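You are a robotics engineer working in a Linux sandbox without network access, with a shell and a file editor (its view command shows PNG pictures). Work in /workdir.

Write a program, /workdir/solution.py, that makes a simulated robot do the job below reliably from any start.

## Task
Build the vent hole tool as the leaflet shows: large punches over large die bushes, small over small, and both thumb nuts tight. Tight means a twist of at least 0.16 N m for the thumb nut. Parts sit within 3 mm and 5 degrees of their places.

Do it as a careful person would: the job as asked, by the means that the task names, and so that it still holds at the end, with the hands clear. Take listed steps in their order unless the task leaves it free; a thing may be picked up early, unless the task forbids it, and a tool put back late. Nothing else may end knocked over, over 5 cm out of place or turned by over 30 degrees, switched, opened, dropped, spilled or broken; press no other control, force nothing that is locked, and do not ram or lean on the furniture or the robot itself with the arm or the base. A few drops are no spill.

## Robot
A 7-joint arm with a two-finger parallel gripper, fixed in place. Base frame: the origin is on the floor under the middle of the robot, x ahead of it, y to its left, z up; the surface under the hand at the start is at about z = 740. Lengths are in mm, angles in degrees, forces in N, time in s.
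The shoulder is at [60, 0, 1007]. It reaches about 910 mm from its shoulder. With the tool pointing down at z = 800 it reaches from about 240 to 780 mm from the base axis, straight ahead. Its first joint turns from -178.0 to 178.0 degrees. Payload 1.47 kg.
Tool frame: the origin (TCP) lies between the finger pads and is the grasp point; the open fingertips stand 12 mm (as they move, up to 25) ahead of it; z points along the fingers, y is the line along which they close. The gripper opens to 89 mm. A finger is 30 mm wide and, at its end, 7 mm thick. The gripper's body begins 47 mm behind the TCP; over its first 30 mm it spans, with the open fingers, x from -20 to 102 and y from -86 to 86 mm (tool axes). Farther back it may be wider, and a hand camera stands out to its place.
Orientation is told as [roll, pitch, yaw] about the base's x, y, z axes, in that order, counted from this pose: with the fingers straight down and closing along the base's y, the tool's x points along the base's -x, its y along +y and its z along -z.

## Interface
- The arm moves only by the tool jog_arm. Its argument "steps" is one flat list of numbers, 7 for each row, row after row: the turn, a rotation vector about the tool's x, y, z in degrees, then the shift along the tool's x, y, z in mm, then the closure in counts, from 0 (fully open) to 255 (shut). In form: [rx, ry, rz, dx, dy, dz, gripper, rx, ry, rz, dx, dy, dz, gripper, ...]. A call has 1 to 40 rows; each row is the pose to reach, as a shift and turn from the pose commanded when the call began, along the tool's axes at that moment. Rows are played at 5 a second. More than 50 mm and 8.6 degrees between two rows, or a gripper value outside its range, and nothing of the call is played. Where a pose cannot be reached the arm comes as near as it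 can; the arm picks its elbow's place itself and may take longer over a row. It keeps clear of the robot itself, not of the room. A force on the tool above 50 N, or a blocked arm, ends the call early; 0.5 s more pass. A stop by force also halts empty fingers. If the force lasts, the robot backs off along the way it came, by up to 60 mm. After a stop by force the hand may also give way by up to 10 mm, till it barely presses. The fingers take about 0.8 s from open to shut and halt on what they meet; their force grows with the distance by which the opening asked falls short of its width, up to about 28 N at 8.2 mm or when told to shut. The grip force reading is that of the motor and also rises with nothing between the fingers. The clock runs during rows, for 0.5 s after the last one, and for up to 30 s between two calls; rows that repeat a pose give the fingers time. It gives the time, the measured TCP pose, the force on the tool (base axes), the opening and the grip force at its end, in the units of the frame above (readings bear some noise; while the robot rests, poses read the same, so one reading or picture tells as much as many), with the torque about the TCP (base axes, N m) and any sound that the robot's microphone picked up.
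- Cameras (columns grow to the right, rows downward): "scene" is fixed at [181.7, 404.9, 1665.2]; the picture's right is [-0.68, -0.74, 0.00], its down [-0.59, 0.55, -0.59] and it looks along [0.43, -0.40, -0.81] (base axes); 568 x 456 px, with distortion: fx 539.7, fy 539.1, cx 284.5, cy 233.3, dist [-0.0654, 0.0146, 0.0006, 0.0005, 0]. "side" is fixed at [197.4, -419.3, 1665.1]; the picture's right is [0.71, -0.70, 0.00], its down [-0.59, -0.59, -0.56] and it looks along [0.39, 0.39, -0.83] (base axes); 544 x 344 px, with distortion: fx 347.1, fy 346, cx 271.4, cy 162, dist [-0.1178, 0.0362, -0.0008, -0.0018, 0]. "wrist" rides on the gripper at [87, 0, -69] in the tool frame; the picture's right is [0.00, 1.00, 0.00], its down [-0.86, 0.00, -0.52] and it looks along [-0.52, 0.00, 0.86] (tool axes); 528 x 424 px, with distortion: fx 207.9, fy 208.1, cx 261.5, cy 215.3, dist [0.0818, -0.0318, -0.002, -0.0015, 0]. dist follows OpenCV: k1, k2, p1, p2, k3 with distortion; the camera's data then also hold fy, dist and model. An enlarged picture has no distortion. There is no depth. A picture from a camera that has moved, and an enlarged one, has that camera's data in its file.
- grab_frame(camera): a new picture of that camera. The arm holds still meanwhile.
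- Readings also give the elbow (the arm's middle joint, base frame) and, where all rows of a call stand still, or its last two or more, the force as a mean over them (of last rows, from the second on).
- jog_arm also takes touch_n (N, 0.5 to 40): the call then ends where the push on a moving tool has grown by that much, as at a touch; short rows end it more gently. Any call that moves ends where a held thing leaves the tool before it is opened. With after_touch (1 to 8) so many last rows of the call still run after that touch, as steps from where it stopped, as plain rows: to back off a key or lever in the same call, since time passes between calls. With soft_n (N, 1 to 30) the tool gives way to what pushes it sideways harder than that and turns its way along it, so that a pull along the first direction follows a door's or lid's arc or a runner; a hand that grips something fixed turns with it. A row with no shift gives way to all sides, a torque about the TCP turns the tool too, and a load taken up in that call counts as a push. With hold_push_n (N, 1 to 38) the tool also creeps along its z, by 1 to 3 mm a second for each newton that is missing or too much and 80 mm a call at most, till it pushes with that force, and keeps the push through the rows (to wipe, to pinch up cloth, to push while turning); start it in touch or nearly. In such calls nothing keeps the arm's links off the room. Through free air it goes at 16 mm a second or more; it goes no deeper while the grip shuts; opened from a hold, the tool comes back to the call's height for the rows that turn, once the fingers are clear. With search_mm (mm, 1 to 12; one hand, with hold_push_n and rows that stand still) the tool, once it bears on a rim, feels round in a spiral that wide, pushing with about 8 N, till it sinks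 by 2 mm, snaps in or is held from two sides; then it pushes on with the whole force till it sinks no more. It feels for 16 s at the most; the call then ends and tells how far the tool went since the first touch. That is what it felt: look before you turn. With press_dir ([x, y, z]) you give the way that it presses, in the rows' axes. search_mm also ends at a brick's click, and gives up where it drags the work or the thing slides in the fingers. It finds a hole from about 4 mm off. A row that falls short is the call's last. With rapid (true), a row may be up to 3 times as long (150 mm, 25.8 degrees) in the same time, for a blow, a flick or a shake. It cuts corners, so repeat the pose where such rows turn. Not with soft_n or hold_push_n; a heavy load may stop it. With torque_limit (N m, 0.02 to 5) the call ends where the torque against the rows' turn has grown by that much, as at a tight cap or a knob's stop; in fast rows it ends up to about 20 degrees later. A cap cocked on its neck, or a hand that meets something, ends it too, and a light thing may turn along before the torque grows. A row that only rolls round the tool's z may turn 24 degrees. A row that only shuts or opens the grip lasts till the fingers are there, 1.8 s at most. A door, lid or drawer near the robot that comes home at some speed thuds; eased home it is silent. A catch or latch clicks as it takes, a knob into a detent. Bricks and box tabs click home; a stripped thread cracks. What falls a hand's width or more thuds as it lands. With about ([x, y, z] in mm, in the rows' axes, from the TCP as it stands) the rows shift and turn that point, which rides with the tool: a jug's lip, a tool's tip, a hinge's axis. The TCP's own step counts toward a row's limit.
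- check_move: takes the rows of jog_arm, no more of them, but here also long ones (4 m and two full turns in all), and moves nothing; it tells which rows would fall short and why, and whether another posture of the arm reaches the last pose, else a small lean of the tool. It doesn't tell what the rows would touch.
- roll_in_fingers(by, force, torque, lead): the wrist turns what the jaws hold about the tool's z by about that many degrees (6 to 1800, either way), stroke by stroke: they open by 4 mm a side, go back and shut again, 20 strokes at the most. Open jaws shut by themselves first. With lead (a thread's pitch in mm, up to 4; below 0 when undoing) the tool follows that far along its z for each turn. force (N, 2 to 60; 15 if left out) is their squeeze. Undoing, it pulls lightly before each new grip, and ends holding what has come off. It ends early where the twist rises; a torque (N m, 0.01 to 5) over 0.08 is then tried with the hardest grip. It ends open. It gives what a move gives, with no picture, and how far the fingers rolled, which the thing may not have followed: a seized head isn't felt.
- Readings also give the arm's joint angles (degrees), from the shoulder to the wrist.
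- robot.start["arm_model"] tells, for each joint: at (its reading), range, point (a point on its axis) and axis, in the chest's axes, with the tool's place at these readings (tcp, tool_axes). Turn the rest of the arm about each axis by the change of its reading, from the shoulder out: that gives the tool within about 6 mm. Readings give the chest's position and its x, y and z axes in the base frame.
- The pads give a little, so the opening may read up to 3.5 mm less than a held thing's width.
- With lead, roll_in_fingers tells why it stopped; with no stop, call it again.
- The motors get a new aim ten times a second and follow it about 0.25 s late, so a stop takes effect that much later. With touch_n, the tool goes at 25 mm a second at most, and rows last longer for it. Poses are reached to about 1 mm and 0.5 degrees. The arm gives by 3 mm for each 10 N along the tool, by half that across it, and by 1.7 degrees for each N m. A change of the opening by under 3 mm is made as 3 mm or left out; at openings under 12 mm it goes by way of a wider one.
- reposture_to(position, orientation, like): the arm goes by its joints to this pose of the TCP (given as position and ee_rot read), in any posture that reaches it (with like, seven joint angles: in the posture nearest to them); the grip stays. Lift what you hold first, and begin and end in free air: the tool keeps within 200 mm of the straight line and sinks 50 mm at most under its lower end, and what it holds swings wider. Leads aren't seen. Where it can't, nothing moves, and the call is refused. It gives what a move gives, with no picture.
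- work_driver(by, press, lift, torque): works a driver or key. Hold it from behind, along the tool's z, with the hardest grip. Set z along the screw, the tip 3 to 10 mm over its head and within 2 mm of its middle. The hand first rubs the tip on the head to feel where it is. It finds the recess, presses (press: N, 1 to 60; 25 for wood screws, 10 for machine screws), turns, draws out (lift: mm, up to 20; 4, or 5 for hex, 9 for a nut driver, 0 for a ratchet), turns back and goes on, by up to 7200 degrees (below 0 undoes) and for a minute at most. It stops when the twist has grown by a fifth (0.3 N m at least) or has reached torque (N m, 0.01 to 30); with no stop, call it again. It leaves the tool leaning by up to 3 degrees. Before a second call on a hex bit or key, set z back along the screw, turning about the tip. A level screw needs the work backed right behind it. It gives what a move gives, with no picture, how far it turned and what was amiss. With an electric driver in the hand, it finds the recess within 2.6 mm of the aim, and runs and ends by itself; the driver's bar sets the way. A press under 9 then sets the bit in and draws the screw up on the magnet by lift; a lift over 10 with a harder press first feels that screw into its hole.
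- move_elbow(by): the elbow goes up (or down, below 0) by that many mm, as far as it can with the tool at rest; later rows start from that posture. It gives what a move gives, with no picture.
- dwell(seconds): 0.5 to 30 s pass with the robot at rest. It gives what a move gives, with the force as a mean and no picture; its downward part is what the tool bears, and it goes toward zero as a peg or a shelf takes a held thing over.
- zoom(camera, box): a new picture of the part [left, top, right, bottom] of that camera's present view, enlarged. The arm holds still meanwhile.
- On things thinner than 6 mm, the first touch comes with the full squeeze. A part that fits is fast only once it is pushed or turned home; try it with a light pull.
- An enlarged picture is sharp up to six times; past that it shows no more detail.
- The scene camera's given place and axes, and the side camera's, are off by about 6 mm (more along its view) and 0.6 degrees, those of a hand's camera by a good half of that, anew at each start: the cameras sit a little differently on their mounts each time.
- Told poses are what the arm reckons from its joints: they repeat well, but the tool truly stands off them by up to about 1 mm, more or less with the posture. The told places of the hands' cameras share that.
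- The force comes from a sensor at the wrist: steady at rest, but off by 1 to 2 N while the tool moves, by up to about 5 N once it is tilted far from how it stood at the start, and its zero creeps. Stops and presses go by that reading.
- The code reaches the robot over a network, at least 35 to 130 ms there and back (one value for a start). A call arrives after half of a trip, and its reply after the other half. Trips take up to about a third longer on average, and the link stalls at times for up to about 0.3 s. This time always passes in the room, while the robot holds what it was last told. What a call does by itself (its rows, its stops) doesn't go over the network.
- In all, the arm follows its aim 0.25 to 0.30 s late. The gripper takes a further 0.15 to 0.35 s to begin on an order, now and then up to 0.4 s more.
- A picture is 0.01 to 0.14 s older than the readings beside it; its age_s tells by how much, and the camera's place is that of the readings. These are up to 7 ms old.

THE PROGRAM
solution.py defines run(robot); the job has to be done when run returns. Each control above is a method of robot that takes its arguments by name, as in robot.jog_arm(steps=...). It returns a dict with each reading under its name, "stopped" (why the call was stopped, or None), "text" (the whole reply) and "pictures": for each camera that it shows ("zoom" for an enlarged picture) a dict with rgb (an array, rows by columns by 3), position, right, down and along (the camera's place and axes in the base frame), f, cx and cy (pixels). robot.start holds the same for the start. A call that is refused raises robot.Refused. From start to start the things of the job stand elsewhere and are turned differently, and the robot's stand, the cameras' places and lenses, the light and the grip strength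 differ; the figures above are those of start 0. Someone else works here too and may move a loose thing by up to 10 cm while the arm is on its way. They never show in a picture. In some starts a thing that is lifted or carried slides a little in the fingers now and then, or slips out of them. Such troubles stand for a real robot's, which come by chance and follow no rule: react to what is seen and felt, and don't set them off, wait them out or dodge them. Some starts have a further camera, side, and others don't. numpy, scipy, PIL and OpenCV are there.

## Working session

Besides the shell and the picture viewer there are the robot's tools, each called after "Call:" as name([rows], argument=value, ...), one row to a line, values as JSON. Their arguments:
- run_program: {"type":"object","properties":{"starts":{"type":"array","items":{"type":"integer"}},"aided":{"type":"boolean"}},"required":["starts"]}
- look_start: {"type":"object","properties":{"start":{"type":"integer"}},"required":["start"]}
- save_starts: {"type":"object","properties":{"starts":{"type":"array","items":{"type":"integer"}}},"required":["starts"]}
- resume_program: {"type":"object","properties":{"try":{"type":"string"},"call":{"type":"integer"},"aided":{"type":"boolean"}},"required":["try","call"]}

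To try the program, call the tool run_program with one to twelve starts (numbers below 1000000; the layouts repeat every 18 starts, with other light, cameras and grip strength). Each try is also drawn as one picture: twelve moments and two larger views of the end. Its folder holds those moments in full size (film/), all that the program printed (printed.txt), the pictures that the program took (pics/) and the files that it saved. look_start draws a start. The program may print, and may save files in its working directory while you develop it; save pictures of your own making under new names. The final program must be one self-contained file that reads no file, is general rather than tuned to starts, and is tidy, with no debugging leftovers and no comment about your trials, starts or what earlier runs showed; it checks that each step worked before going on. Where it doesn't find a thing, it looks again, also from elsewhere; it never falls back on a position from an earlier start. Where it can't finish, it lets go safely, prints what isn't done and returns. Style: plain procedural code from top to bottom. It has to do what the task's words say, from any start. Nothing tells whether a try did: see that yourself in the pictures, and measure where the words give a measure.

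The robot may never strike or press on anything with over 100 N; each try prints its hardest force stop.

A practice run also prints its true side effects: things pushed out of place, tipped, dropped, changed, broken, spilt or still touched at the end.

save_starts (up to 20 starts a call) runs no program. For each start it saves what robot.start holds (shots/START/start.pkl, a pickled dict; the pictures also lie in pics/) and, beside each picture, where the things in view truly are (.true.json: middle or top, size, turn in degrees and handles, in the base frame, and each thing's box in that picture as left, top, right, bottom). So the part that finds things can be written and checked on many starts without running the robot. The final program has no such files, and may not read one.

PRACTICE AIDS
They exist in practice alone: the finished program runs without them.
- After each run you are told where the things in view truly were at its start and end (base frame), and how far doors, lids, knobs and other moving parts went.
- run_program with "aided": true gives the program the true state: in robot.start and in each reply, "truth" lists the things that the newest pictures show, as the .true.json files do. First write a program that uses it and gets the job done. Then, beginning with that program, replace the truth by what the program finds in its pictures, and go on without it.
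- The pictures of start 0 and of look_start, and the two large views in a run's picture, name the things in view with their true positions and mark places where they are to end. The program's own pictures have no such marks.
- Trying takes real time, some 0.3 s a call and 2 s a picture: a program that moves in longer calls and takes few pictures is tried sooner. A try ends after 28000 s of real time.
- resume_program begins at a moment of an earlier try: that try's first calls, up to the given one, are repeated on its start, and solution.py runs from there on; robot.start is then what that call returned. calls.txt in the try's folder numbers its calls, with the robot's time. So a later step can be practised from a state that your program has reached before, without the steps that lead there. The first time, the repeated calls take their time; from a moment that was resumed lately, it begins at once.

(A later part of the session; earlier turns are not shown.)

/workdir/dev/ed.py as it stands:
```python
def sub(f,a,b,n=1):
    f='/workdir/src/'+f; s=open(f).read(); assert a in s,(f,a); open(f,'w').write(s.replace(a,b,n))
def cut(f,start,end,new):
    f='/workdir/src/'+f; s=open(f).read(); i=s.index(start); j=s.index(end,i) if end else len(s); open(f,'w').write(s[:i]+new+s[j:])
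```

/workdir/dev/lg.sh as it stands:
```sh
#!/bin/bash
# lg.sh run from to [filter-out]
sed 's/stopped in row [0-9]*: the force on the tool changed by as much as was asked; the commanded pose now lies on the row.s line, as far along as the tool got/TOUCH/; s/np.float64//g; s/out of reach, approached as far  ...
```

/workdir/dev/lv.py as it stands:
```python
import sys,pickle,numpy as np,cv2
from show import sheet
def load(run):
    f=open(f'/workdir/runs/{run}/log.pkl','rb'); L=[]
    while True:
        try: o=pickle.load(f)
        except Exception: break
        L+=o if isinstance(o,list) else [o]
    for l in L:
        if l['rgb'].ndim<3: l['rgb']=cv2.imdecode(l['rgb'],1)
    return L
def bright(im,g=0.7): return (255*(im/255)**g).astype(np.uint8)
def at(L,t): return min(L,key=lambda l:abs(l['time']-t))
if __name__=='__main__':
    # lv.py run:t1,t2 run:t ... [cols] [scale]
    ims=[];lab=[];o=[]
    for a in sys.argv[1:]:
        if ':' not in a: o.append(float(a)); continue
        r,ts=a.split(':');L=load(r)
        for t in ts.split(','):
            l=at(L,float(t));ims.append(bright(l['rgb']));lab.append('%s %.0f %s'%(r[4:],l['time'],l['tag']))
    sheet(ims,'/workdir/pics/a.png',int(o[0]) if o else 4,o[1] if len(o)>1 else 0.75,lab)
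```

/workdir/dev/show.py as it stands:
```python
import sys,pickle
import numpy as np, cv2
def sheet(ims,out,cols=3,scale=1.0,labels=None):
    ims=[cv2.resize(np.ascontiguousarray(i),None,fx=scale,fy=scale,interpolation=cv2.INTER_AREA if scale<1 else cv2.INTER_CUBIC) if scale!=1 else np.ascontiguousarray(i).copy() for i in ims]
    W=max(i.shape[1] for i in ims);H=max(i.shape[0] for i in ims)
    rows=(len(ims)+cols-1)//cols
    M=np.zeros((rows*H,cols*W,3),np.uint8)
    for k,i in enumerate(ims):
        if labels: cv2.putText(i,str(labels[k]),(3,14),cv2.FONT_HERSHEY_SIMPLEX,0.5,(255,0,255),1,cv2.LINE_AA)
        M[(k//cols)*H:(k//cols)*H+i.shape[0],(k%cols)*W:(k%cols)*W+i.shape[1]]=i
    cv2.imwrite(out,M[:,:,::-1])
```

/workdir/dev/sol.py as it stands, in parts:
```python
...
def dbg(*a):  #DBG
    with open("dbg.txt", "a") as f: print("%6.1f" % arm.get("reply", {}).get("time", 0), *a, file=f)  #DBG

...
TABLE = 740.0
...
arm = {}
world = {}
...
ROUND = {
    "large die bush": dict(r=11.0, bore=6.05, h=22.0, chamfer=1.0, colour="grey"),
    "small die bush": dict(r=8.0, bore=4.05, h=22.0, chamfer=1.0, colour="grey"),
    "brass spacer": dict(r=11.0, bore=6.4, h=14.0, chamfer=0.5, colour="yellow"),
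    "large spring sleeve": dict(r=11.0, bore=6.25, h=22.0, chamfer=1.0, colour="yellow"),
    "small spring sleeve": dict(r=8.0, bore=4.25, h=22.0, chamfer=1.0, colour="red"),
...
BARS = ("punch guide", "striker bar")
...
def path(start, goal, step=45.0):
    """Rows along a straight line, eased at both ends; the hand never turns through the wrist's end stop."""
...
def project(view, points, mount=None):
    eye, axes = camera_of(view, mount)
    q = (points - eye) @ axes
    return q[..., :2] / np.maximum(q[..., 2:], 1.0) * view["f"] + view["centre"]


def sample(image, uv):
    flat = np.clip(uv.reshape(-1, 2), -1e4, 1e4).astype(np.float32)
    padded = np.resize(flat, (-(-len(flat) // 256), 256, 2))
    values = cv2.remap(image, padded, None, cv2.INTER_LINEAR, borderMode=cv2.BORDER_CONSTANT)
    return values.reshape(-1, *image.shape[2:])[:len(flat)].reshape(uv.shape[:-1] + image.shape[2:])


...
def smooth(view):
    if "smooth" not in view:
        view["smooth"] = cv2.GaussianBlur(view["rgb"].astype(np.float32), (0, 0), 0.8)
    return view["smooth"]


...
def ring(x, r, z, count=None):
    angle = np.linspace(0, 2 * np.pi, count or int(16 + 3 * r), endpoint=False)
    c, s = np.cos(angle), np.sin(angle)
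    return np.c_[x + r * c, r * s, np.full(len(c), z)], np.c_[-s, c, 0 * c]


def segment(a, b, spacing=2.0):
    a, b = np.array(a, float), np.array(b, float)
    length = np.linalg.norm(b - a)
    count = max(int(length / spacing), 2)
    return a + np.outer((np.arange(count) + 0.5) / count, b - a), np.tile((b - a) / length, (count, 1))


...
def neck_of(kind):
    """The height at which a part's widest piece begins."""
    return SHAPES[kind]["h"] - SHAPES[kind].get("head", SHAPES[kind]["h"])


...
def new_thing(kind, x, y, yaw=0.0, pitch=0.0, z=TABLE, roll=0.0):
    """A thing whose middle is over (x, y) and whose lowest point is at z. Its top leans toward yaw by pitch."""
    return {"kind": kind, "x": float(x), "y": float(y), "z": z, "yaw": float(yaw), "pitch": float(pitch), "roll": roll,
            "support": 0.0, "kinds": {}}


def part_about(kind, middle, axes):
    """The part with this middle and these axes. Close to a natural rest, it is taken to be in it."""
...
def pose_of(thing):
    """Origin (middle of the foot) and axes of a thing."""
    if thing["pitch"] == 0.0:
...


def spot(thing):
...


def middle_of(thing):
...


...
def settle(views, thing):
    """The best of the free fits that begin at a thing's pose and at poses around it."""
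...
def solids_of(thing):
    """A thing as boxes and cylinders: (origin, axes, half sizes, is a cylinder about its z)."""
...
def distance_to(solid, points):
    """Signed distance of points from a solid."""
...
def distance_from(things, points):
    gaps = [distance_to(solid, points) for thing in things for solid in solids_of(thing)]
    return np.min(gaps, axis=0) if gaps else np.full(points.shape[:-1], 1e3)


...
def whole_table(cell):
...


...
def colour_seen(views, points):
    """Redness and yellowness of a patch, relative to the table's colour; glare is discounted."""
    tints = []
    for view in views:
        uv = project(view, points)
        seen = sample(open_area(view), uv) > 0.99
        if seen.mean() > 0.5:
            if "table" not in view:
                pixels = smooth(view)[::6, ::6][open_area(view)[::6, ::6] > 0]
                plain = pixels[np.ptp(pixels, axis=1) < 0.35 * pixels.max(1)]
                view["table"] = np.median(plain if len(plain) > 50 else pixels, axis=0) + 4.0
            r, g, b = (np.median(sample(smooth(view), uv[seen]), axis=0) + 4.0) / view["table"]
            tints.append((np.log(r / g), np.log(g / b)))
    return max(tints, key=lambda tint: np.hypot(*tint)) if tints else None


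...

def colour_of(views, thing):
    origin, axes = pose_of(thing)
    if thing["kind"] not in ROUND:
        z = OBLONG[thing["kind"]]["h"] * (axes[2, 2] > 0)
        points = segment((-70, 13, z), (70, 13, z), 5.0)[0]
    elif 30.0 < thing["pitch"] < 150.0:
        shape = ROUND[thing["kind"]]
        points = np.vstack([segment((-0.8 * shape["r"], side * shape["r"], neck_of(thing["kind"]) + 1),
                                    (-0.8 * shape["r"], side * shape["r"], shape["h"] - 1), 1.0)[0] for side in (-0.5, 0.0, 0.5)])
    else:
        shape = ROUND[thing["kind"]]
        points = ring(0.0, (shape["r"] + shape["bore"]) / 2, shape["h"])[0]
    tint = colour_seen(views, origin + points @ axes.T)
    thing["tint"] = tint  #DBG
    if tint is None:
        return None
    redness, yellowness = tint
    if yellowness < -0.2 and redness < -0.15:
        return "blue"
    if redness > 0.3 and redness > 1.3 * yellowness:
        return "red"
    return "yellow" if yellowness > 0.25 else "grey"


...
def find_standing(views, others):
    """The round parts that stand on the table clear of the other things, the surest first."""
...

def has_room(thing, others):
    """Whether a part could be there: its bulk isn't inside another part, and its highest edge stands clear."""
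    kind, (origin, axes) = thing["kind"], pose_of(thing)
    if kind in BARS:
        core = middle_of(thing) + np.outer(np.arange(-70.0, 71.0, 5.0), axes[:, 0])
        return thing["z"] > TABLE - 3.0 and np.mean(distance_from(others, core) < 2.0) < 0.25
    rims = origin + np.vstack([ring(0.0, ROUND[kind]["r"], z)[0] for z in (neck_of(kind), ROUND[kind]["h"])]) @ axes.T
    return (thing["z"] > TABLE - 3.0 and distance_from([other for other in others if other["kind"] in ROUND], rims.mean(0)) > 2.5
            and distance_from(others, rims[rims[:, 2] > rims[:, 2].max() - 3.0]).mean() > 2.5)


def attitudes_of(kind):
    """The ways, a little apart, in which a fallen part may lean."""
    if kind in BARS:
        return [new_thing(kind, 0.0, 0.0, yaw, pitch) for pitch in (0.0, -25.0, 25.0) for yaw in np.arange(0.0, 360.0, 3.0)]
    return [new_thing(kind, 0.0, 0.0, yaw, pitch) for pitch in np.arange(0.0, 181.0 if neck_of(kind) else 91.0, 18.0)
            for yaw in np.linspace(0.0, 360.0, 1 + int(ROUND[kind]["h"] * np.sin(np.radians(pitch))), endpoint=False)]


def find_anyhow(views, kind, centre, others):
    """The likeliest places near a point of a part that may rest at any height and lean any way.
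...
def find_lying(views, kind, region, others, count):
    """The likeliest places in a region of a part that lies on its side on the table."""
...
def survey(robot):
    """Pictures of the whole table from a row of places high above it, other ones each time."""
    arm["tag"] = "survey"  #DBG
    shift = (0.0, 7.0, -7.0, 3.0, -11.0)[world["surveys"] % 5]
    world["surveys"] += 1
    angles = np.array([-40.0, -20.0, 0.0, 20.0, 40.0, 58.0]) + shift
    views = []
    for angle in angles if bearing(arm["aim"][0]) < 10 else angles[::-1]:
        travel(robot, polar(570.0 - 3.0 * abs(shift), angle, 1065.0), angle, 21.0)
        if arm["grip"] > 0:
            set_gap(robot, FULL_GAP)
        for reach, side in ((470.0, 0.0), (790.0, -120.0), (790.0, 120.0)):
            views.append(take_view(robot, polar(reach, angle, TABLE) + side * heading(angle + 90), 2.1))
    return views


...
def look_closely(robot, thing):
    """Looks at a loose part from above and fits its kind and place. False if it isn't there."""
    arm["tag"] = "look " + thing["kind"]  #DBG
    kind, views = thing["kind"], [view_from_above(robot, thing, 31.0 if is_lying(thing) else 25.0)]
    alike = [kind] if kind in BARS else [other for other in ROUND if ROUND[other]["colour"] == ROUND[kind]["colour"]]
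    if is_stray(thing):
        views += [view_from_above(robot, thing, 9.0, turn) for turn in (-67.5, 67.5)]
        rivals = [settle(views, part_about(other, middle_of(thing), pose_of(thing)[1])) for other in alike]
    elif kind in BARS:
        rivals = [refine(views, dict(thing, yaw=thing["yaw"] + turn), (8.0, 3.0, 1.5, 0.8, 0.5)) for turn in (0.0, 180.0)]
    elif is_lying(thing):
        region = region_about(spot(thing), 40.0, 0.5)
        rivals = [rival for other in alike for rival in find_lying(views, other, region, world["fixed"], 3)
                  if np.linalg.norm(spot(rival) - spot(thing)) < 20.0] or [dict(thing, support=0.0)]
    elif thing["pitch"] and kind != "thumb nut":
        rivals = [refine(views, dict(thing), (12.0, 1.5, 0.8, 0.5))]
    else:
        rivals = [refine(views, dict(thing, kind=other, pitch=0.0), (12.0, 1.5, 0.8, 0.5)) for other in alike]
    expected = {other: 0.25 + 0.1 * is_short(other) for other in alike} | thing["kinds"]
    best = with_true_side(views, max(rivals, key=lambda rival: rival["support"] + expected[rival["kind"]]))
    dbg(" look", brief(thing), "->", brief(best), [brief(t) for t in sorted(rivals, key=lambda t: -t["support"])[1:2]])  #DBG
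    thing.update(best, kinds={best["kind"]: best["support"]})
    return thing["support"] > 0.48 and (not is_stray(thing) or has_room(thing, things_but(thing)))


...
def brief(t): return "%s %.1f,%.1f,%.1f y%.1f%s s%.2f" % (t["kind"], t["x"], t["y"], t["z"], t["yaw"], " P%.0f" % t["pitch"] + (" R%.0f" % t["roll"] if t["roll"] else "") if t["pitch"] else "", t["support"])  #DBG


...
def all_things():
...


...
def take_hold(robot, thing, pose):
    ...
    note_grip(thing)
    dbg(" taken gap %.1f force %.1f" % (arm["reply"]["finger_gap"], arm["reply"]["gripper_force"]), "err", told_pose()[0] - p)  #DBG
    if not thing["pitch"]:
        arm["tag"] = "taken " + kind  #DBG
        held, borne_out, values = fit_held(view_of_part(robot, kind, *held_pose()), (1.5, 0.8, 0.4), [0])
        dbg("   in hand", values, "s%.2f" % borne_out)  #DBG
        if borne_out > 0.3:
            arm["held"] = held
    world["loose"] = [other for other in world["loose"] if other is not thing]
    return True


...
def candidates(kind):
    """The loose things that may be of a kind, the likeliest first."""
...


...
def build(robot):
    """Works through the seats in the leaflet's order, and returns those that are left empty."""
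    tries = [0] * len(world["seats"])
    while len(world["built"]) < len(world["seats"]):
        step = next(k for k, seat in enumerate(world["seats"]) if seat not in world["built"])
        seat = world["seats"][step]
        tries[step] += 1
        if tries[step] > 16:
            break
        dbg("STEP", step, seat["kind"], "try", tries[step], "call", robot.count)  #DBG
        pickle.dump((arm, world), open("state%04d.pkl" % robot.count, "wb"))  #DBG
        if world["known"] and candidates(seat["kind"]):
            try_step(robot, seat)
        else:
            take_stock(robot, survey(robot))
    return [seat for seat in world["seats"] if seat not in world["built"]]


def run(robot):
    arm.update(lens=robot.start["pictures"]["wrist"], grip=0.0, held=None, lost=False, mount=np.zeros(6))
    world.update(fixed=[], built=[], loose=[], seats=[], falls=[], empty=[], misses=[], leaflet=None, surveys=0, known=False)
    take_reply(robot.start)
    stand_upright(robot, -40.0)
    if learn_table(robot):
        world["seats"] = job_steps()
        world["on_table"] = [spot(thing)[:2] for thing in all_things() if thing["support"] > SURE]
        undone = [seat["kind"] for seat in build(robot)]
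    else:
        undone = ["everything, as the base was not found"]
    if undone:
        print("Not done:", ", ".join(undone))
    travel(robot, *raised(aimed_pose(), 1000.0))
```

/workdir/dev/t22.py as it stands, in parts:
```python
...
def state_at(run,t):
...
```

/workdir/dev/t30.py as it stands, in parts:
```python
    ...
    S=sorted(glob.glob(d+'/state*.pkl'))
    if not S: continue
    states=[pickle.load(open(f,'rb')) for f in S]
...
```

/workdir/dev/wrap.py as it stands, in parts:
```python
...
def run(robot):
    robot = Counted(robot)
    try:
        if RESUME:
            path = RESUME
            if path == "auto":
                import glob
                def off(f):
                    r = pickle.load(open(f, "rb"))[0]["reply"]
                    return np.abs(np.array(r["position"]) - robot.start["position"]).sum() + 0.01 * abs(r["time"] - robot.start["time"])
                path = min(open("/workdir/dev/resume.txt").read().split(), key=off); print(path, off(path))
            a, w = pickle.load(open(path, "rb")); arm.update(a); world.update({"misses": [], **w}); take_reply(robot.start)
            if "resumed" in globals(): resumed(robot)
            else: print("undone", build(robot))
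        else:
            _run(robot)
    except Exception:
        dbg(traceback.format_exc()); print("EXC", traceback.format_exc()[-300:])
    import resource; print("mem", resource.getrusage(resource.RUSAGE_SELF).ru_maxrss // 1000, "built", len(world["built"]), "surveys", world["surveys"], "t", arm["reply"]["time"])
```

```bash
cd /workdir/dev; sed -i "s/    if not S: continue/    if not S or not glob.glob(d+'\/log.pkl'): continue/" t30.py; python3 t30.py > t30.txt; wc -l t30.txt; grep -v "025_start45\|021_start45" t30.txt | head -70; echo; grep "025_start45\|021_start45" t30.txt | tail -8; df -h /workdir | tail -1
```

```text
127 t30.txt
-0.31 s0.47 021_start41 1150 v3 buffer ring 812.0,-40.3,797.1 y172.8 P73 
-0.13 s0.55 021_start41 1340 v3 buffer ring 835.8,-37.6,767.9 y171.2 P90 
-0.12 s0.53 021_start41 1265 v3 buffer ring 835.6,-38.0,768.3 y171.0 P90 
-0.12 s0.53 021_start41 1184 v3 buffer ring 834.4,-43.9,768.0 y171.4 P90 
-0.10 s0.49 021_start41 1304 v3 buffer ring 836.2,-37.9,753.7 y170.9 P90 
-0.10 s0.54 021_start41 1166 v3 buffer ring 834.9,-45.8,747.5 y171.1 P90 
-0.08 s0.52 021_start41 1226 v3 buffer ring 836.2,-40.3,751.4 y170.9 P90 
-0.08 s0.47 021_start41 1375 v3 buffer ring 836.4,-36.2,756.0 y171.1 P90 
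-0.00 s0.49 021_start36 635 v1 buffer ring 849.0,244.0,740.0 y96.0 P90 
0.05 s0.73 021_start38 744 v1 small punch 708.5,-283.5,740.0 y20.0 P84 
0.05 s0.52 024_start41 769 v1 large punch 629.0,19.5,740.0 y20.0 P84 TAKEN
0.09 s0.50 021_start41 816 v1 large punch 629.0,19.5,740.0 y20.0 P84 
0.09 s0.50 021_start41 1426 v1 large punch 629.0,20.0,740.0 y20.0 P84 
0.11 s0.51 021_start41 757 v1 large punch 629.5,19.5,740.0 y20.0 P84 
0.11 s0.51 021_start41 482 v1 large punch 629.5,19.5,740.0 y20.0 P84 
0.12 s0.50 021_start36 648 v1 buffer ring 268.0,368.5,740.0 y0.0 P90 
0.14 s0.45 021_start43 203 v1 large die bush 504.5,-316.0,740.0 y148.0 P90 
0.14 s0.51 021_start41 875 v1 large punch 629.5,20.0,740.0 y20.0 P84 
0.16 s0.51 021_start38 152 v1 buffer ring 275.5,-209.5,740.0 y0.0 P90 
0.17 s0.61 021_start41 941 v1 small punch 630.5,18.0,740.0 y20.0 P84 
0.18 s0.47 021_start43 361 v3 buffer ring 812.7,257.6,755.6 y-87.6 P90 
0.18 s0.66 021_start36 930 v1 thumb nut 517.5,-36.5,740.0 y20.0 P90 
0.22 s0.60 021_start47 512 v1 large die bush 457.5,256.5,740.0 y136.0 P90 TAKEN
0.24 s0.71 021_start41 879 v1 small punch 614.0,-166.5,740.0 y308.0 P84 missed
0.25 s0.71 021_start41 1430 v1 small punch 614.0,-166.5,740.0 y308.0 P84 missed
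0.25 s0.63 021_start47 408 v1 small die bush 530.5,-56.5,740.0 y4.0 P90 
0.26 s0.59 021_start47 413 v1 large die bush 457.5,256.5,740.0 y136.0 P90 
0.26 s0.71 021_start41 704 v1 small punch 615.5,-165.5,740.0 y308.0 P84 missed
0.26 s0.70 021_start41 1421 v1 small punch 613.5,-166.5,740.0 y308.0 P84 
0.27 s0.74 021_start38 885 v1 small punch 636.2,-280.2,740.0 y240.0 P84 TAKEN
0.28 s0.74 021_start38 852 v1 small punch 709.0,-283.0,740.0 y20.0 P84 TAKEN
0.29 s0.71 021_start41 754 v1 small punch 616.0,-166.0,740.0 y308.0 P84 
0.29 s0.52 021_start38 143 v1 buffer ring 842.0,-26.0,740.0 y92.0 P90 
0.29 s0.71 021_start41 870 v1 small punch 614.0,-166.5,740.0 y308.0 P84 
0.29 s0.45 022_start47 726 v1 brass spacer 257.0,-331.0,740.0 y0.0 P90 
0.29 s0.71 021_start41 761 v1 small punch 616.0,-166.0,740.0 y308.0 P84 missed
0.31 s0.71 021_start41 821 v1 small punch 615.0,-166.5,740.0 y308.0 P84 missed
0.32 s0.63 021_start47 459 v1 small die bush 530.0,-56.5,740.0 y4.0 P90 TAKEN
0.32 s0.70 021_start41 935 v1 small punch 613.5,-166.5,740.0 y308.0 P84 
0.32 s0.71 024_start41 704 v1 small punch 615.5,-166.0,740.0 y308.0 P84 TAKEN
0.32 s0.61 021_start47 107 v1 small die bush 530.5,-56.5,740.0 y4.0 P90 
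0.32 s0.71 021_start41 812 v1 small punch 614.5,-166.0,740.0 y308.0 P84 
0.32 s0.50 021_start37 367 v3 buffer ring 464.8,-9.8,747.5 y-103.2 
0.33 s0.73 021_start41 478 v1 small punch 615.5,-165.5,740.0 y308.0 P84 
0.33 s0.45 021_start47 770 v1 brass spacer 266.5,366.5,740.0 y0.0 P90 
0.35 s0.67 021_start44 101 v1 small die bush 621.0,325.5,740.0 y8.0 P90 
0.36 s0.62 021_start47 250 v1 small die bush 530.5,-57.0,740.0 y4.0 P90 
0.36 s0.62 021_start47 302 v1 small die bush 530.0,-57.0,740.0 y8.0 P90 
0.36 s0.58 021_start44 212 v1 small die bush 456.8,358.3,740.0 y124.0 P90 TAKEN
0.37 s0.45 022_start47 719 v1 brass spacer 266.0,366.5,740.0 y0.0 P90 
0.38 s0.66 021_start44 182 v1 small die bush 621.5,325.0,740.0 y12.0 P90 TAKEN
0.39 s0.81 021_start36 714 v3 large punch 611.1,100.8,775.7 y-112.3 
0.40 s0.64 021_start47 148 v1 small die bush 530.5,-57.0,740.0 y4.0 P90 
0.40 s0.74 024_start41 826 v1 small punch 613.1,137.4,740.0 y196.0 P84 TAKEN
0.42 s0.49 021_start37 347 v3 buffer ring 465.1,-10.0,745.5 y-137.1 P10 
0.44 s0.65 024_start41 732 v1 large punch 661.1,-125.9,740.0 y48.0 P84 TAKEN
0.49 s0.76 024_start41 802 v1 small punch 627.5,129.0,740.0 y220.0 P84 TAKEN
0.50 s0.65 021_start41 531 v3 small spring sleeve 562.1,-103.7,781.6 y-45.5 P69 TAKEN
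0.51 s0.66 021_start36 1137 v1 thumb nut 522.0,-34.0,740.0 y200.0 P90 TAKEN
0.57 s0.81 021_start47 817 v3 brass spacer 599.5,-15.5,760.5 y-130.0 P33 
0.58 s0.64 021_start41 512 v3 small spring sleeve 562.9,-103.8,783.5 y-46.9 P74 
0.60 s0.84 021_start47 967 v3 brass spacer 599.5,-15.4,761.3 y-131.1 P34 
0.60 s0.79 021_start47 1086 v3 brass spacer 599.5,-15.3,761.1 y-130.2 P33 
0.60 s0.69 021_start42 280 v1 small spring sleeve 749.5,161.5,740.0 y112.0 P90 
0.61 s0.85 021_start47 1128 v3 brass spacer 599.6,-15.2,762.1 y-131.1 P33 
0.62 s0.67 021_start41 560 v1 small spring sleeve 460.8,-43.8,740.0 y24.0 P90 TAKEN
0.63 s0.75 021_start47 1221 v3 brass spacer 599.6,-15.2,762.0 y-136.1 P31 
0.64 s0.71 021_start37 936 v3 thumb nut 559.7,-133.8,844.7 y-32.0 TAKEN
0.65 s0.73 022_start47 661 v3 brass spacer 599.8,-14.9,762.5 y-130.0 P33 
0.65 s0.69 021_start41 583 v1 small spring sleeve 465.5,-0.5,740.0 y148.0 P90 TAKEN

0.43 s0.54 021_start45 874 v1 buffer ring 804.5,406.0,740.0 y92.0 P90 
0.44 s0.53 021_start45 1157 v1 buffer ring 805.0,405.5,740.0 y92.0 P90 
0.44 s0.54 025_start45 1980 v1 buffer ring 804.5,406.0,740.0 y92.0 P90 
0.45 s0.54 021_start45 958 v1 buffer ring 805.0,406.0,740.0 y92.0 P90 
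0.45 s0.53 025_start45 1834 v1 buffer ring 805.0,405.5,740.0 y92.0 P90 
0.45 s0.54 025_start45 1412 v1 buffer ring 805.0,406.0,740.0 y92.0 P90 
0.45 s0.54 021_start45 871 v1 buffer ring 805.0,406.0,740.0 y92.0 P90 
0.46 s0.54 021_start45 1065 v1 buffer ring 804.5,406.0,740.0 y92.0 P90 
/dev/vda        252G   12G   70G  14% /
```

```bash
cd /workdir/dev; python3 lv.py 025_start45:868.4,1412.5 021_start45:874.2 021_start38:143,744 021_start36:930 3 1.0; W=200 ./lg.sh 021_start45 868 906
```

```text
 870.9  look buffer ring 801.5,408.5,740.0 y108.0 P90 s0.38 -> buffer ring 805.0,406.0,740.0 y92.0 P90 s0.54 ['large die bush 803.0,399.0,740.0 y176.0 P90 s0.42']
 870.9 STEP 17 buffer ring try 5 call 616
 874.2  look buffer ring 805.0,406.0,740.0 y92.0 P90 s0.54 -> buffer ring 804.5,406.0,740.0 y92.0 P90 s0.54 ['large die bush 803.0,399.0,740.0 y176.0 P90 s0.41']
 874.2  no grasp
 879.6  collar -0.00
 879.6  look thumb nut 713.3,53.5,740.0 y0.0 s0.93 -> thumb nut 713.9,53.8,740.0 y0.0 s0.97 ['large spring sleeve 712.6,50.7,740.0 y0.0 s0.17']
 883.5  grasp room 6.0 cost 0.0 turn 0 tilt 0 slide 0 z 3.0 True
 883.5  hover [0.43 0.33 0.  ] yaw 0.0 s0.81
 888.4  taken gap 30.0 force 28.1 err [ 0.3   0.13 -0.45]
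 888.4    in hand [0.21] s0.87
 891.5  held [-0.01] s0.85 [-0.01  0.06] s0.85 gap 30.0 force 27.5
 895.4  set down thumb nut 713.6,91.9,740.0 y188.0 s0.00 [ 0.52 -0.27  0.1 ] tilt -0
 899.6 STEP 17 buffer ring try 6 call 635
 903.1  look buffer ring 804.5,406.0,740.0 y92.0 P90 s0.54 -> buffer ring 805.0,406.0,740.0 y92.0 P90 s0.54 ['large die bush 803.0,399.0,740.0 y176.0 P90 s0.41']
 903.1  no grasp
```

View /workdir/pics/a.png

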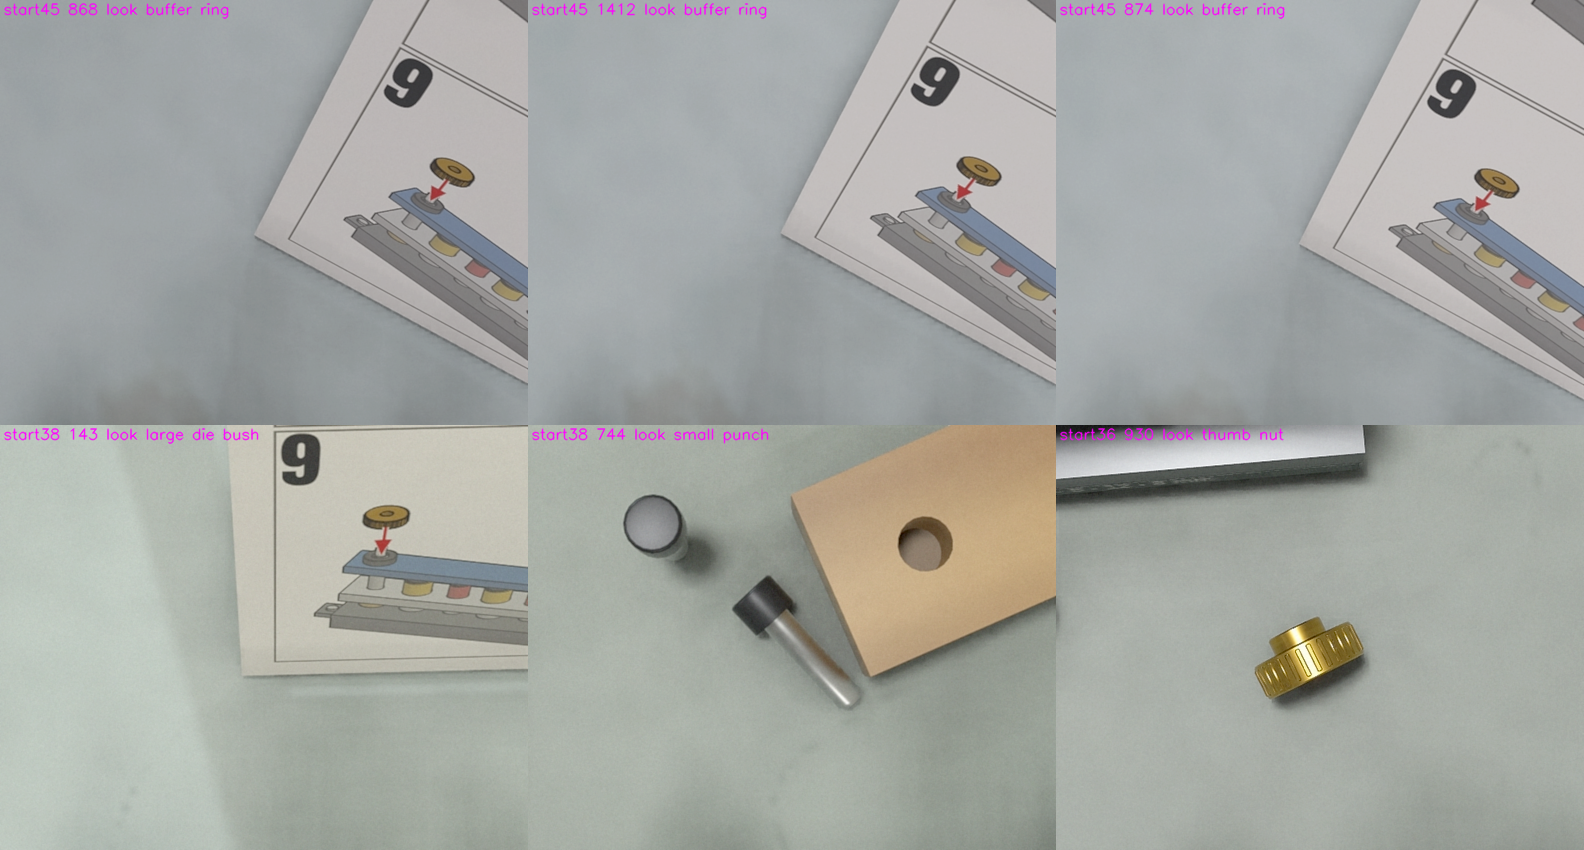

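```bash
cd /workdir/dev; cat > t31.py <<'EOF'
import sol,sys,re,glob; from sol import *
from lv import load
def dark(views,thing):
    origin,axes=pose_of(thing); shape=ROUND[thing['kind']]
    if 30.0 < thing["pitch"] < 150.0:
        points = np.vstack([segment((-0.8 * shape["r"], side * shape["r"], neck_of(thing["kind"]) + 1),
                                    (-0.8 * shape["r"], side * shape["r"], shape["h"] - 1), 1.0)[0] for side in (-0.5, 0.0, 0.5)])
    else: points = ring(0.0, (shape["r"] + shape["bore"]) / 2, shape["h"])[0]
    out=[]
    for view in views:
        colour_seen([view],origin+points@axes.T)
        if 'table' not in view: continue
        px=sample(smooth(view),project(view,origin+points@axes.T)).mean(1)
        out.append(np.percentile(px,70)/view['table'].mean())
    return np.array(out)
rows=[]
for d in sorted(glob.glob('../runs/01[6-9]*')+glob.glob('../runs/02*')):
    run=d.split('/')[-1]
    try: lines=open(d+'/dbg.txt').read().split('\n')
    except: continue
    S=sorted(glob.glob(d+'/state*.pkl'))
    if not S or not glob.glob(d+'/log.pkl'): continue
    states=[pickle.load(open(f,'rb')) for f in S]
    L=[l for l in load(run) if l['tag'] and l['tag'].startswith('look')]
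    for i,l in enumerate(lines):
        m=re.match(r'\s*([\d.]+)  look .* -> ([a-z ]+) (-?[\d.]+),(-?[\d.]+),(-?[\d.]+) y(-?[\d.]+)(?: P(-?\d+))?(?: R(-?\d+))? s(-?[\d.]+)',l)
        if not m or m[2] not in ('buffer ring','large die bush') or float(m[9])<0.45: continue
        t=float(m[1]); th=new_thing(m[2],float(m[3]),float(m[4]),float(m[6]),float(m[7] or 0),float(m[5]))
        a,w=([s for s in states if s[0]['reply']['time']<=t] or states[:1])[-1]; arm.update(a); world.update(w)
        V=[v for v in L if v['time']<=t+0.1]; k=len(V)-1
        V=V[-3:] if len(V)>=3 and np.linalg.norm(V[-3]['target']-V[-1]['target'])<0.01 and np.linalg.norm(V[-2]['target']-V[-1]['target'])<0.01 else V[-1:]
        nxt=' '.join(x[7:22] for x in lines[i+1:i+4])
        rows.append((m[2],bool(m[7]),dark(V,th),float(m[9]),run,t,brief(th)[:-6],'TAKEN' if 'taken' in nxt else 'missed' if 'missed' in nxt else ''))
        for v in V:
            for key in ('smooth','edges','open'): v.pop(key,None)
for kind in ('buffer ring','large die bush'):
    print(kind,np.sort([r[2].min() for r in rows if r[0]==kind and not r[1] and len(r[2])]))
seen=set()
for r in rows:
    key=(r[4],r[6][:17])
    if r[1] and r[0]=='buffer ring' and key not in seen: seen.add(key); print(*r[2:])
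EOF
python3 t31.py
```

```text
buffer ring [0.33 0.35 0.37 0.37 0.37 0.37 0.37 0.37 0.37 0.38 0.38 0.38 0.38 0.38 0.38 0.38 0.38 0.39 0.39 0.39 0.39 0.39 0.39 0.39 0.39 0.39 0.39 0.4  0.4  0.4  0.4  0.4  0.4  0.4  0.4  0.41 0.41 0.41 0.41
 0.41 0.42 0.42 0.42 0.43 0.43 0.45 0.49 1.12]
large die bush [1.41 1.53 1.56 1.58 1.58 1.62 1.62 1.63 1.64 1.64 1.65 1.67 1.67 1.69 1.7  1.7  1.7  1.71 1.71 1.71 1.72 1.72 1.73 1.73 1.8  1.81 1.81 1.84 1.93 1.94 1.95 1.97 2.   2.16]
[1.05] 0.49 021_start36 635.2 buffer ring 849.0,244.0,740.0 y96.0 P90 
[0.87] 0.5 021_start36 647.9 buffer ring 268.0,368.5,740.0 y0.0 P90 
[1.98 1.17 1.4 ] 0.49 021_start37 347.4 buffer ring 465.1,-10.0,745.5 y-137.1 P10 
[1.02] 0.52 021_start38 143.0 buffer ring 842.0,-26.0,740.0 y92.0 P90 
[1.26] 0.51 021_start38 152.1 buffer ring 275.5,-209.5,740.0 y0.0 P90 
[0.42 0.73 0.7 ] 0.47 021_start41 1149.8 buffer ring 812.0,-40.3,797.1 y172.8 P73 
[1.07 0.83 0.6 ] 0.54 021_start41 1166.3 buffer ring 834.9,-45.8,747.5 y171.1 P90 
[1.1  0.7  0.54] 0.53 021_start41 1184.0 buffer ring 834.4,-43.9,768.0 y171.4 P90 
[1.03 0.74 0.55] 0.52 021_start41 1226.3 buffer ring 836.2,-40.3,751.4 y170.9 P90 
[1.04 0.65 0.53] 0.53 021_start41 1265.0 buffer ring 835.6,-38.0,768.3 y171.0 P90 
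[1.03 0.65 0.52] 0.55 021_start41 1339.8 buffer ring 835.8,-37.6,767.9 y171.2 P90 
[1.04 0.72 0.55] 0.47 021_start41 1375.2 buffer ring 836.4,-36.2,756.0 y171.1 P90 
[2.4 1.4 2. ] 0.72 021_start43 332.6 buffer ring 457.1,497.7,740.1 y-69.2 P8 
[1.08 1.14 1.18] 0.47 021_start43 361.1 buffer ring 812.7,257.6,755.6 y-87.6 P90 
[1.15] 0.54 021_start45 870.9 buffer ring 805.0,406.0,740.0 y92.0 P90 
[1.14] 0.54 021_start45 874.2 buffer ring 804.5,406.0,740.0 y92.0 P90 
[1.15] 0.54 025_start45 868.4 buffer ring 804.5,405.5,740.0 y92.0 P90 
[1.14 0.95 1.28] 0.57 025_start45 1091.4 buffer ring 800.8,25.2,749.5 y179.7 P90 
[1.15] 0.54 025_start45 1412.5 buffer ring 805.0,406.0,740.0 y92.0 P90 
[0.37 0.39 0.36] 0.66 025_start45 1699.1 buffer ring 811.5,264.4,761.2 y174.6 P90 
[1.15 1.08 1.08] 0.51 025_start45 1710.4 buffer ring 798.5,388.6,743.3 y180.0 P81 
[1.12 1.12 1.11] 0.57 025_start45 1926.1 buffer ring 797.1,385.7,779.9 y179.9 P90 
[1.14 1.1  1.13] 0.46 025_start45 1941.3 buffer ring 796.1,391.8,810.8 y-179.8 P90 
[1.15 1.09 1.09] 0.49 025_start45 2036.8 buffer ring 798.3,384.9,743.6 y179.4 P82 
[0.57 0.45 0.64] 0.56 025_start45 2148.2 buffer ring 813.5,28.9,770.0 y0.3 P90 
[1.15 1.15 1.15] 0.45 025_start45 2262.0 buffer ring 856.1,405.8,835.7 y95.4 P90 
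[0.81 0.84 0.87] 0.49 025_start45 2277.8 buffer ring 805.3,359.9,830.8 y-7.0 P90 
[0.73 0.72 0.74] 0.62 025_start45 2419.6 buffer ring 811.8,356.6,804.4 y-6.4 P90 TAKEN
[0.82] 0.5 025_start45 2498.0 buffer ring 210.0,547.5,740.0 y88.0 P90 
[0.85 0.86 0.81] 0.53 025_start45 2540.8 buffer ring 806.1,370.3,825.0 y173.4 P90 
[0.58 0.54 0.62] 0.5 025_start45 2656.9 buffer ring 811.3,28.8,756.9 y179.7 P72 
[0.73 0.73 0.75] 0.52 025_start45 2689.1 buffer ring 809.8,366.5,841.5 y-6.5 P90 missed
```

```bash
cd /workdir; cat dev/ed.py; cat > /tmp/p.py <<'EOF'
import sys; sys.path.insert(0,'/workdir/dev')
from ed import *
sub('35_models','''    gaps = [distance_to(solid, points) for thing in things for solid in solids_of(thing)]
    return np.min(gaps, axis=0) if gaps else np.full(points.shape[:-1], 1e3)''','''    least = np.full(points.shape[:-1], 1e3)
    for thing in things:
        for solid in solids_of(thing):
            least = np.minimum(least, distance_to(solid, points))
    return least''')
sub('40_find','''    """Redness and yellowness of a patch, relative to the table's colour; glare is discounted."""''','''    """Redness, yellowness and brightness of a patch, relative to the table's colour; glare is discounted."""''')
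sub('40_find','''            tints.append((np.log(r / g), np.log(g / b)))
    return max(tints, key=lambda tint: np.hypot(*tint)) if tints else None''','''            tints.append((np.log(r / g), np.log(g / b), g))
    return (*max(tints, key=lambda tint: np.hypot(*tint[:2]))[:2], min(tint[2] for tint in tints)) if tints else None''')
sub('40_find','''def colour_of(views, thing):
    origin, axes = pose_of(thing)
''','''def colour_of(views, thing):
    """A thing's colour. None if it isn't in sight, or if it is too pale for a rubber ring that stands on edge."""
    (origin, axes), side_up = pose_of(thing), 30.0 < thing["pitch"] < 150.0
''')
sub('40_find','''    elif 30.0 < thing["pitch"] < 150.0:''','''    elif side_up:''')
sub('40_find','''    if tint is None:
        return None
    redness, yellowness = tint
''','''    if tint is None or thing["kind"] == "buffer ring" and side_up and tint[2] > 0.55:
        return None
    redness, yellowness, _ = tint
''')
cut('40_find','def has_room','def attitudes_of','''def has_room(thing, others):
    """Whether a part could be there: it rests on something, its bulk isn't inside another part, its top stands clear."""
    kind, (origin, axes) = thing["kind"], pose_of(thing)
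    if kind in BARS:
        core = middle_of(thing) + np.outer(np.arange(-70.0, 71.0, 5.0), axes[:, 0])
        return thing["z"] > TABLE - 3.0 and np.mean(distance_from(others, core) < 2.0) < 0.25
    rims = origin + np.vstack([ring(0.0, ROUND[kind]["r"], z)[0] for z in (neck_of(kind), ROUND[kind]["h"])]) @ axes.T
    bearers = [other for other in others if other["kind"] != "leaflet"]
    rests = abs(thing["z"] - TABLE) < 3.0 or thing["z"] > TABLE and distance_from(bearers, np.vstack([rims, origin])).min() < 8.0
    return (rests and distance_from([other for other in others if other["kind"] in ROUND], rims.mean(0)) > 2.5
            and distance_from(others, rims[rims[:, 2] > rims[:, 2].max() - 3.0]).mean() > 2.5)


''')
sub('50_world','''        rivals = [settle(views, part_about(other, middle_of(thing), pose_of(thing)[1])) for other in alike]
''','''        fits = [settle(views, part_about(other, middle_of(thing), pose_of(thing)[1])) for other in alike]
        rivals = [fit for fit in fits if colour_of(views, fit)]
''')
sub('50_world''',"""                  if np.linalg.norm(spot(rival) - spot(thing)) < 20.0] or [dict(thing, support=0.0)]
""","""                  if np.linalg.norm(spot(rival) - spot(thing)) < 20.0]
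""")
sub('50_world','''    expected = {other''','''    if not rivals:
        dbg(" look", brief(thing), "-> nothing")  #DBG
        return False
    expected = {other''')
sub('50_world','''    world["surveys"] += 1
''','''    world["surveys"], world["in_vain"] = world["surveys"] + 1, world["in_vain"] + 1
''')
sub('70_pick','''    world["loose"] = [other for other in world["loose"] if other is not thing]
    return True''','''    world["loose"], world["in_vain"] = [other for other in world["loose"] if other is not thing], 0
    return True''')
sub('80_build','''        if tries[step] > 16:
            break
''','''        ready = world["known"] and candidates(seat["kind"])
        if tries[step] > 16 or not ready and world["in_vain"] >= 4:
            break
''')
sub('80_build','''        if world["known"] and candidates(seat["kind"]):
            try_step''','''        if ready:
            try_step''')
sub('80_build','''leaflet=None, surveys=0, known=False)''','''leaflet=None, surveys=0, in_vain=0,
                 known=False)''')
EOF
python3 /tmp/p.py; sed -i 's/{"misses": \[\], \*\*w}/{"misses": [], "in_vain": 0, **w}/' dev/wrap.py; python3 build.py dev/wrap.py; python3 -c "
import sys; sys.path.insert(0,'dev'); import sol"; cat build.py
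```

```text
def sub(f,a,b,n=1):
    f='/workdir/src/'+f; s=open(f).read(); assert a in s,(f,a); open(f,'w').write(s.replace(a,b,n))
def cut(f,start,end,new):
    f='/workdir/src/'+f; s=open(f).read(); i=s.index(start); j=s.index(end,i) if end else len(s); open(f,'w').write(s[:i]+new+s[j:])
import sys,glob
# usage: build.py [--final] [experiment.py]
final='--final' in sys.argv
extra=[a for a in sys.argv[1:] if not a.startswith('--')]
txt=''.join(open(f).read() for f in sorted(glob.glob('/workdir/src/*.py')))
if final: txt=''.join(l for l in txt.splitlines(True) if '#DBG' not in l)
open('/workdir/dev/sol.py','w').write(txt)
for e in extra: txt+='\n\n'+open(e).read()
compile(txt,'solution.py','exec')
open('/workdir/solution.py','w').write(txt)Traceback (most recent call last):
  File "/tmp/p.py", line 3, in <module>
    sub('35_models','''    gaps = [distance_to(solid, points) for thing in things for solid in solids_of(thing)]
    ~~~^^^^^^^^^^^^^^^^^^^^^^^^^^^^^^^^^^^^^^^^^^^^^^^^^^^^^^^^^^^^^^^^^^^^^^^^^^^^^^^^^^^^^^^^^^^^^^^^^^^^^^^^^
        return np.min(gaps, axis=0) if gaps else np.full(points.shape[:-1], 1e3)''','''    least = np.full(points.shape[:-1], 1e3)
        ^^^^^^^^^^^^^^^^^^^^^^^^^^^^^^^^^^^^^^^^^^^^^^^^^^^^^^^^^^^^^^^^^^^^^^^^^^^^^^^^^^^^^^^^^^^^^^^^^^^^^^^^^^^^^^^^^^^^^^^^^^
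    ...<2 lines>...
                least = np.minimum(least, distance_to(solid, points))
                ^^^^^^^^^^^^^^^^^^^^^^^^^^^^^^^^^^^^^^^^^^^^^^^^^^^^^
        return least''')
        ^^^^^^^^^^^^^^^^
  File "/workdir/dev/ed.py", line 2, in sub
    f='/workdir/src/'+f; s=open(f).read(); assert a in s,(f,a); open(f,'w').write(s.replace(a,b,n))
                           ~~~~^^^
FileNotFoundError: [Errno 2] No such file or directory: '/workdir/src/35_models'
```

```bash
cd /workdir; sed -i "s|f='/workdir/src/'+f;|f='/workdir/src/'+f.removesuffix('.py')+'.py';|" dev/ed.py; python3 /tmp/p.py; python3 build.py dev/wrap.py; cd dev; cat > t32.py <<'EOF'
# offline: ring search on logged survey, memory
from t22 import *
run='025_start45'; L=load(run); state_at(run,838)
S=[l for l in L if l['tag']=='survey'][:18]; N=[l for l in L if l['tag']=='near'][:9]; del L
print(resource.getrusage(resource.RUSAGE_SELF).ru_maxrss//1000)
world['loose']=[]
t=time.time(); st=find_standing(S,all_things()); print([brief(x) for x in st],time.time()-t,resource.getrusage(resource.RUSAGE_SELF).ru_maxrss//1000)
t=time.time(); print([brief(x) for x in find_lying(S,'buffer ring',whole_table(1.5),all_things(),12)],time.time()-t,resource.getrusage(resource.RUSAGE_SELF).ru_maxrss//1000)
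for k in range(0,9,3):
    t=time.time(); find_anyhow(N[k:k+3],'buffer ring',N[k]['target'],all_things()); print(time.time()-t)
EOF
python3 t32.py
```

```text
366
['thumb nut 713.4,53.1,740.0 y0.0 s0.93', 'thumb nut 375.9,6.6,740.0 y0.0 s0.83'] 5.148635149002075 366
['buffer ring 498.5,-428.5,740.0 y84.0 P90 s0.39', 'buffer ring 480.5,-428.5,740.0 y84.0 P90 s0.38', 'buffer ring 458.0,-427.0,740.0 y84.0 P90 s0.38', 'buffer ring 515.0,-428.5,740.0 y96.0 P90 s0.37', 'buffer ring 374.0,-425.5,740.0 y84.0 P90 s0.37'] 2.5695505142211914 366
    anyhow 60 []
3.480497360229492
    anyhow 60 ['buffer ring 530.7,238.6,772.3 y-179.7 P78 s0.35']
5.1940789222717285
    anyhow 60 []
2.9680418968200684
```

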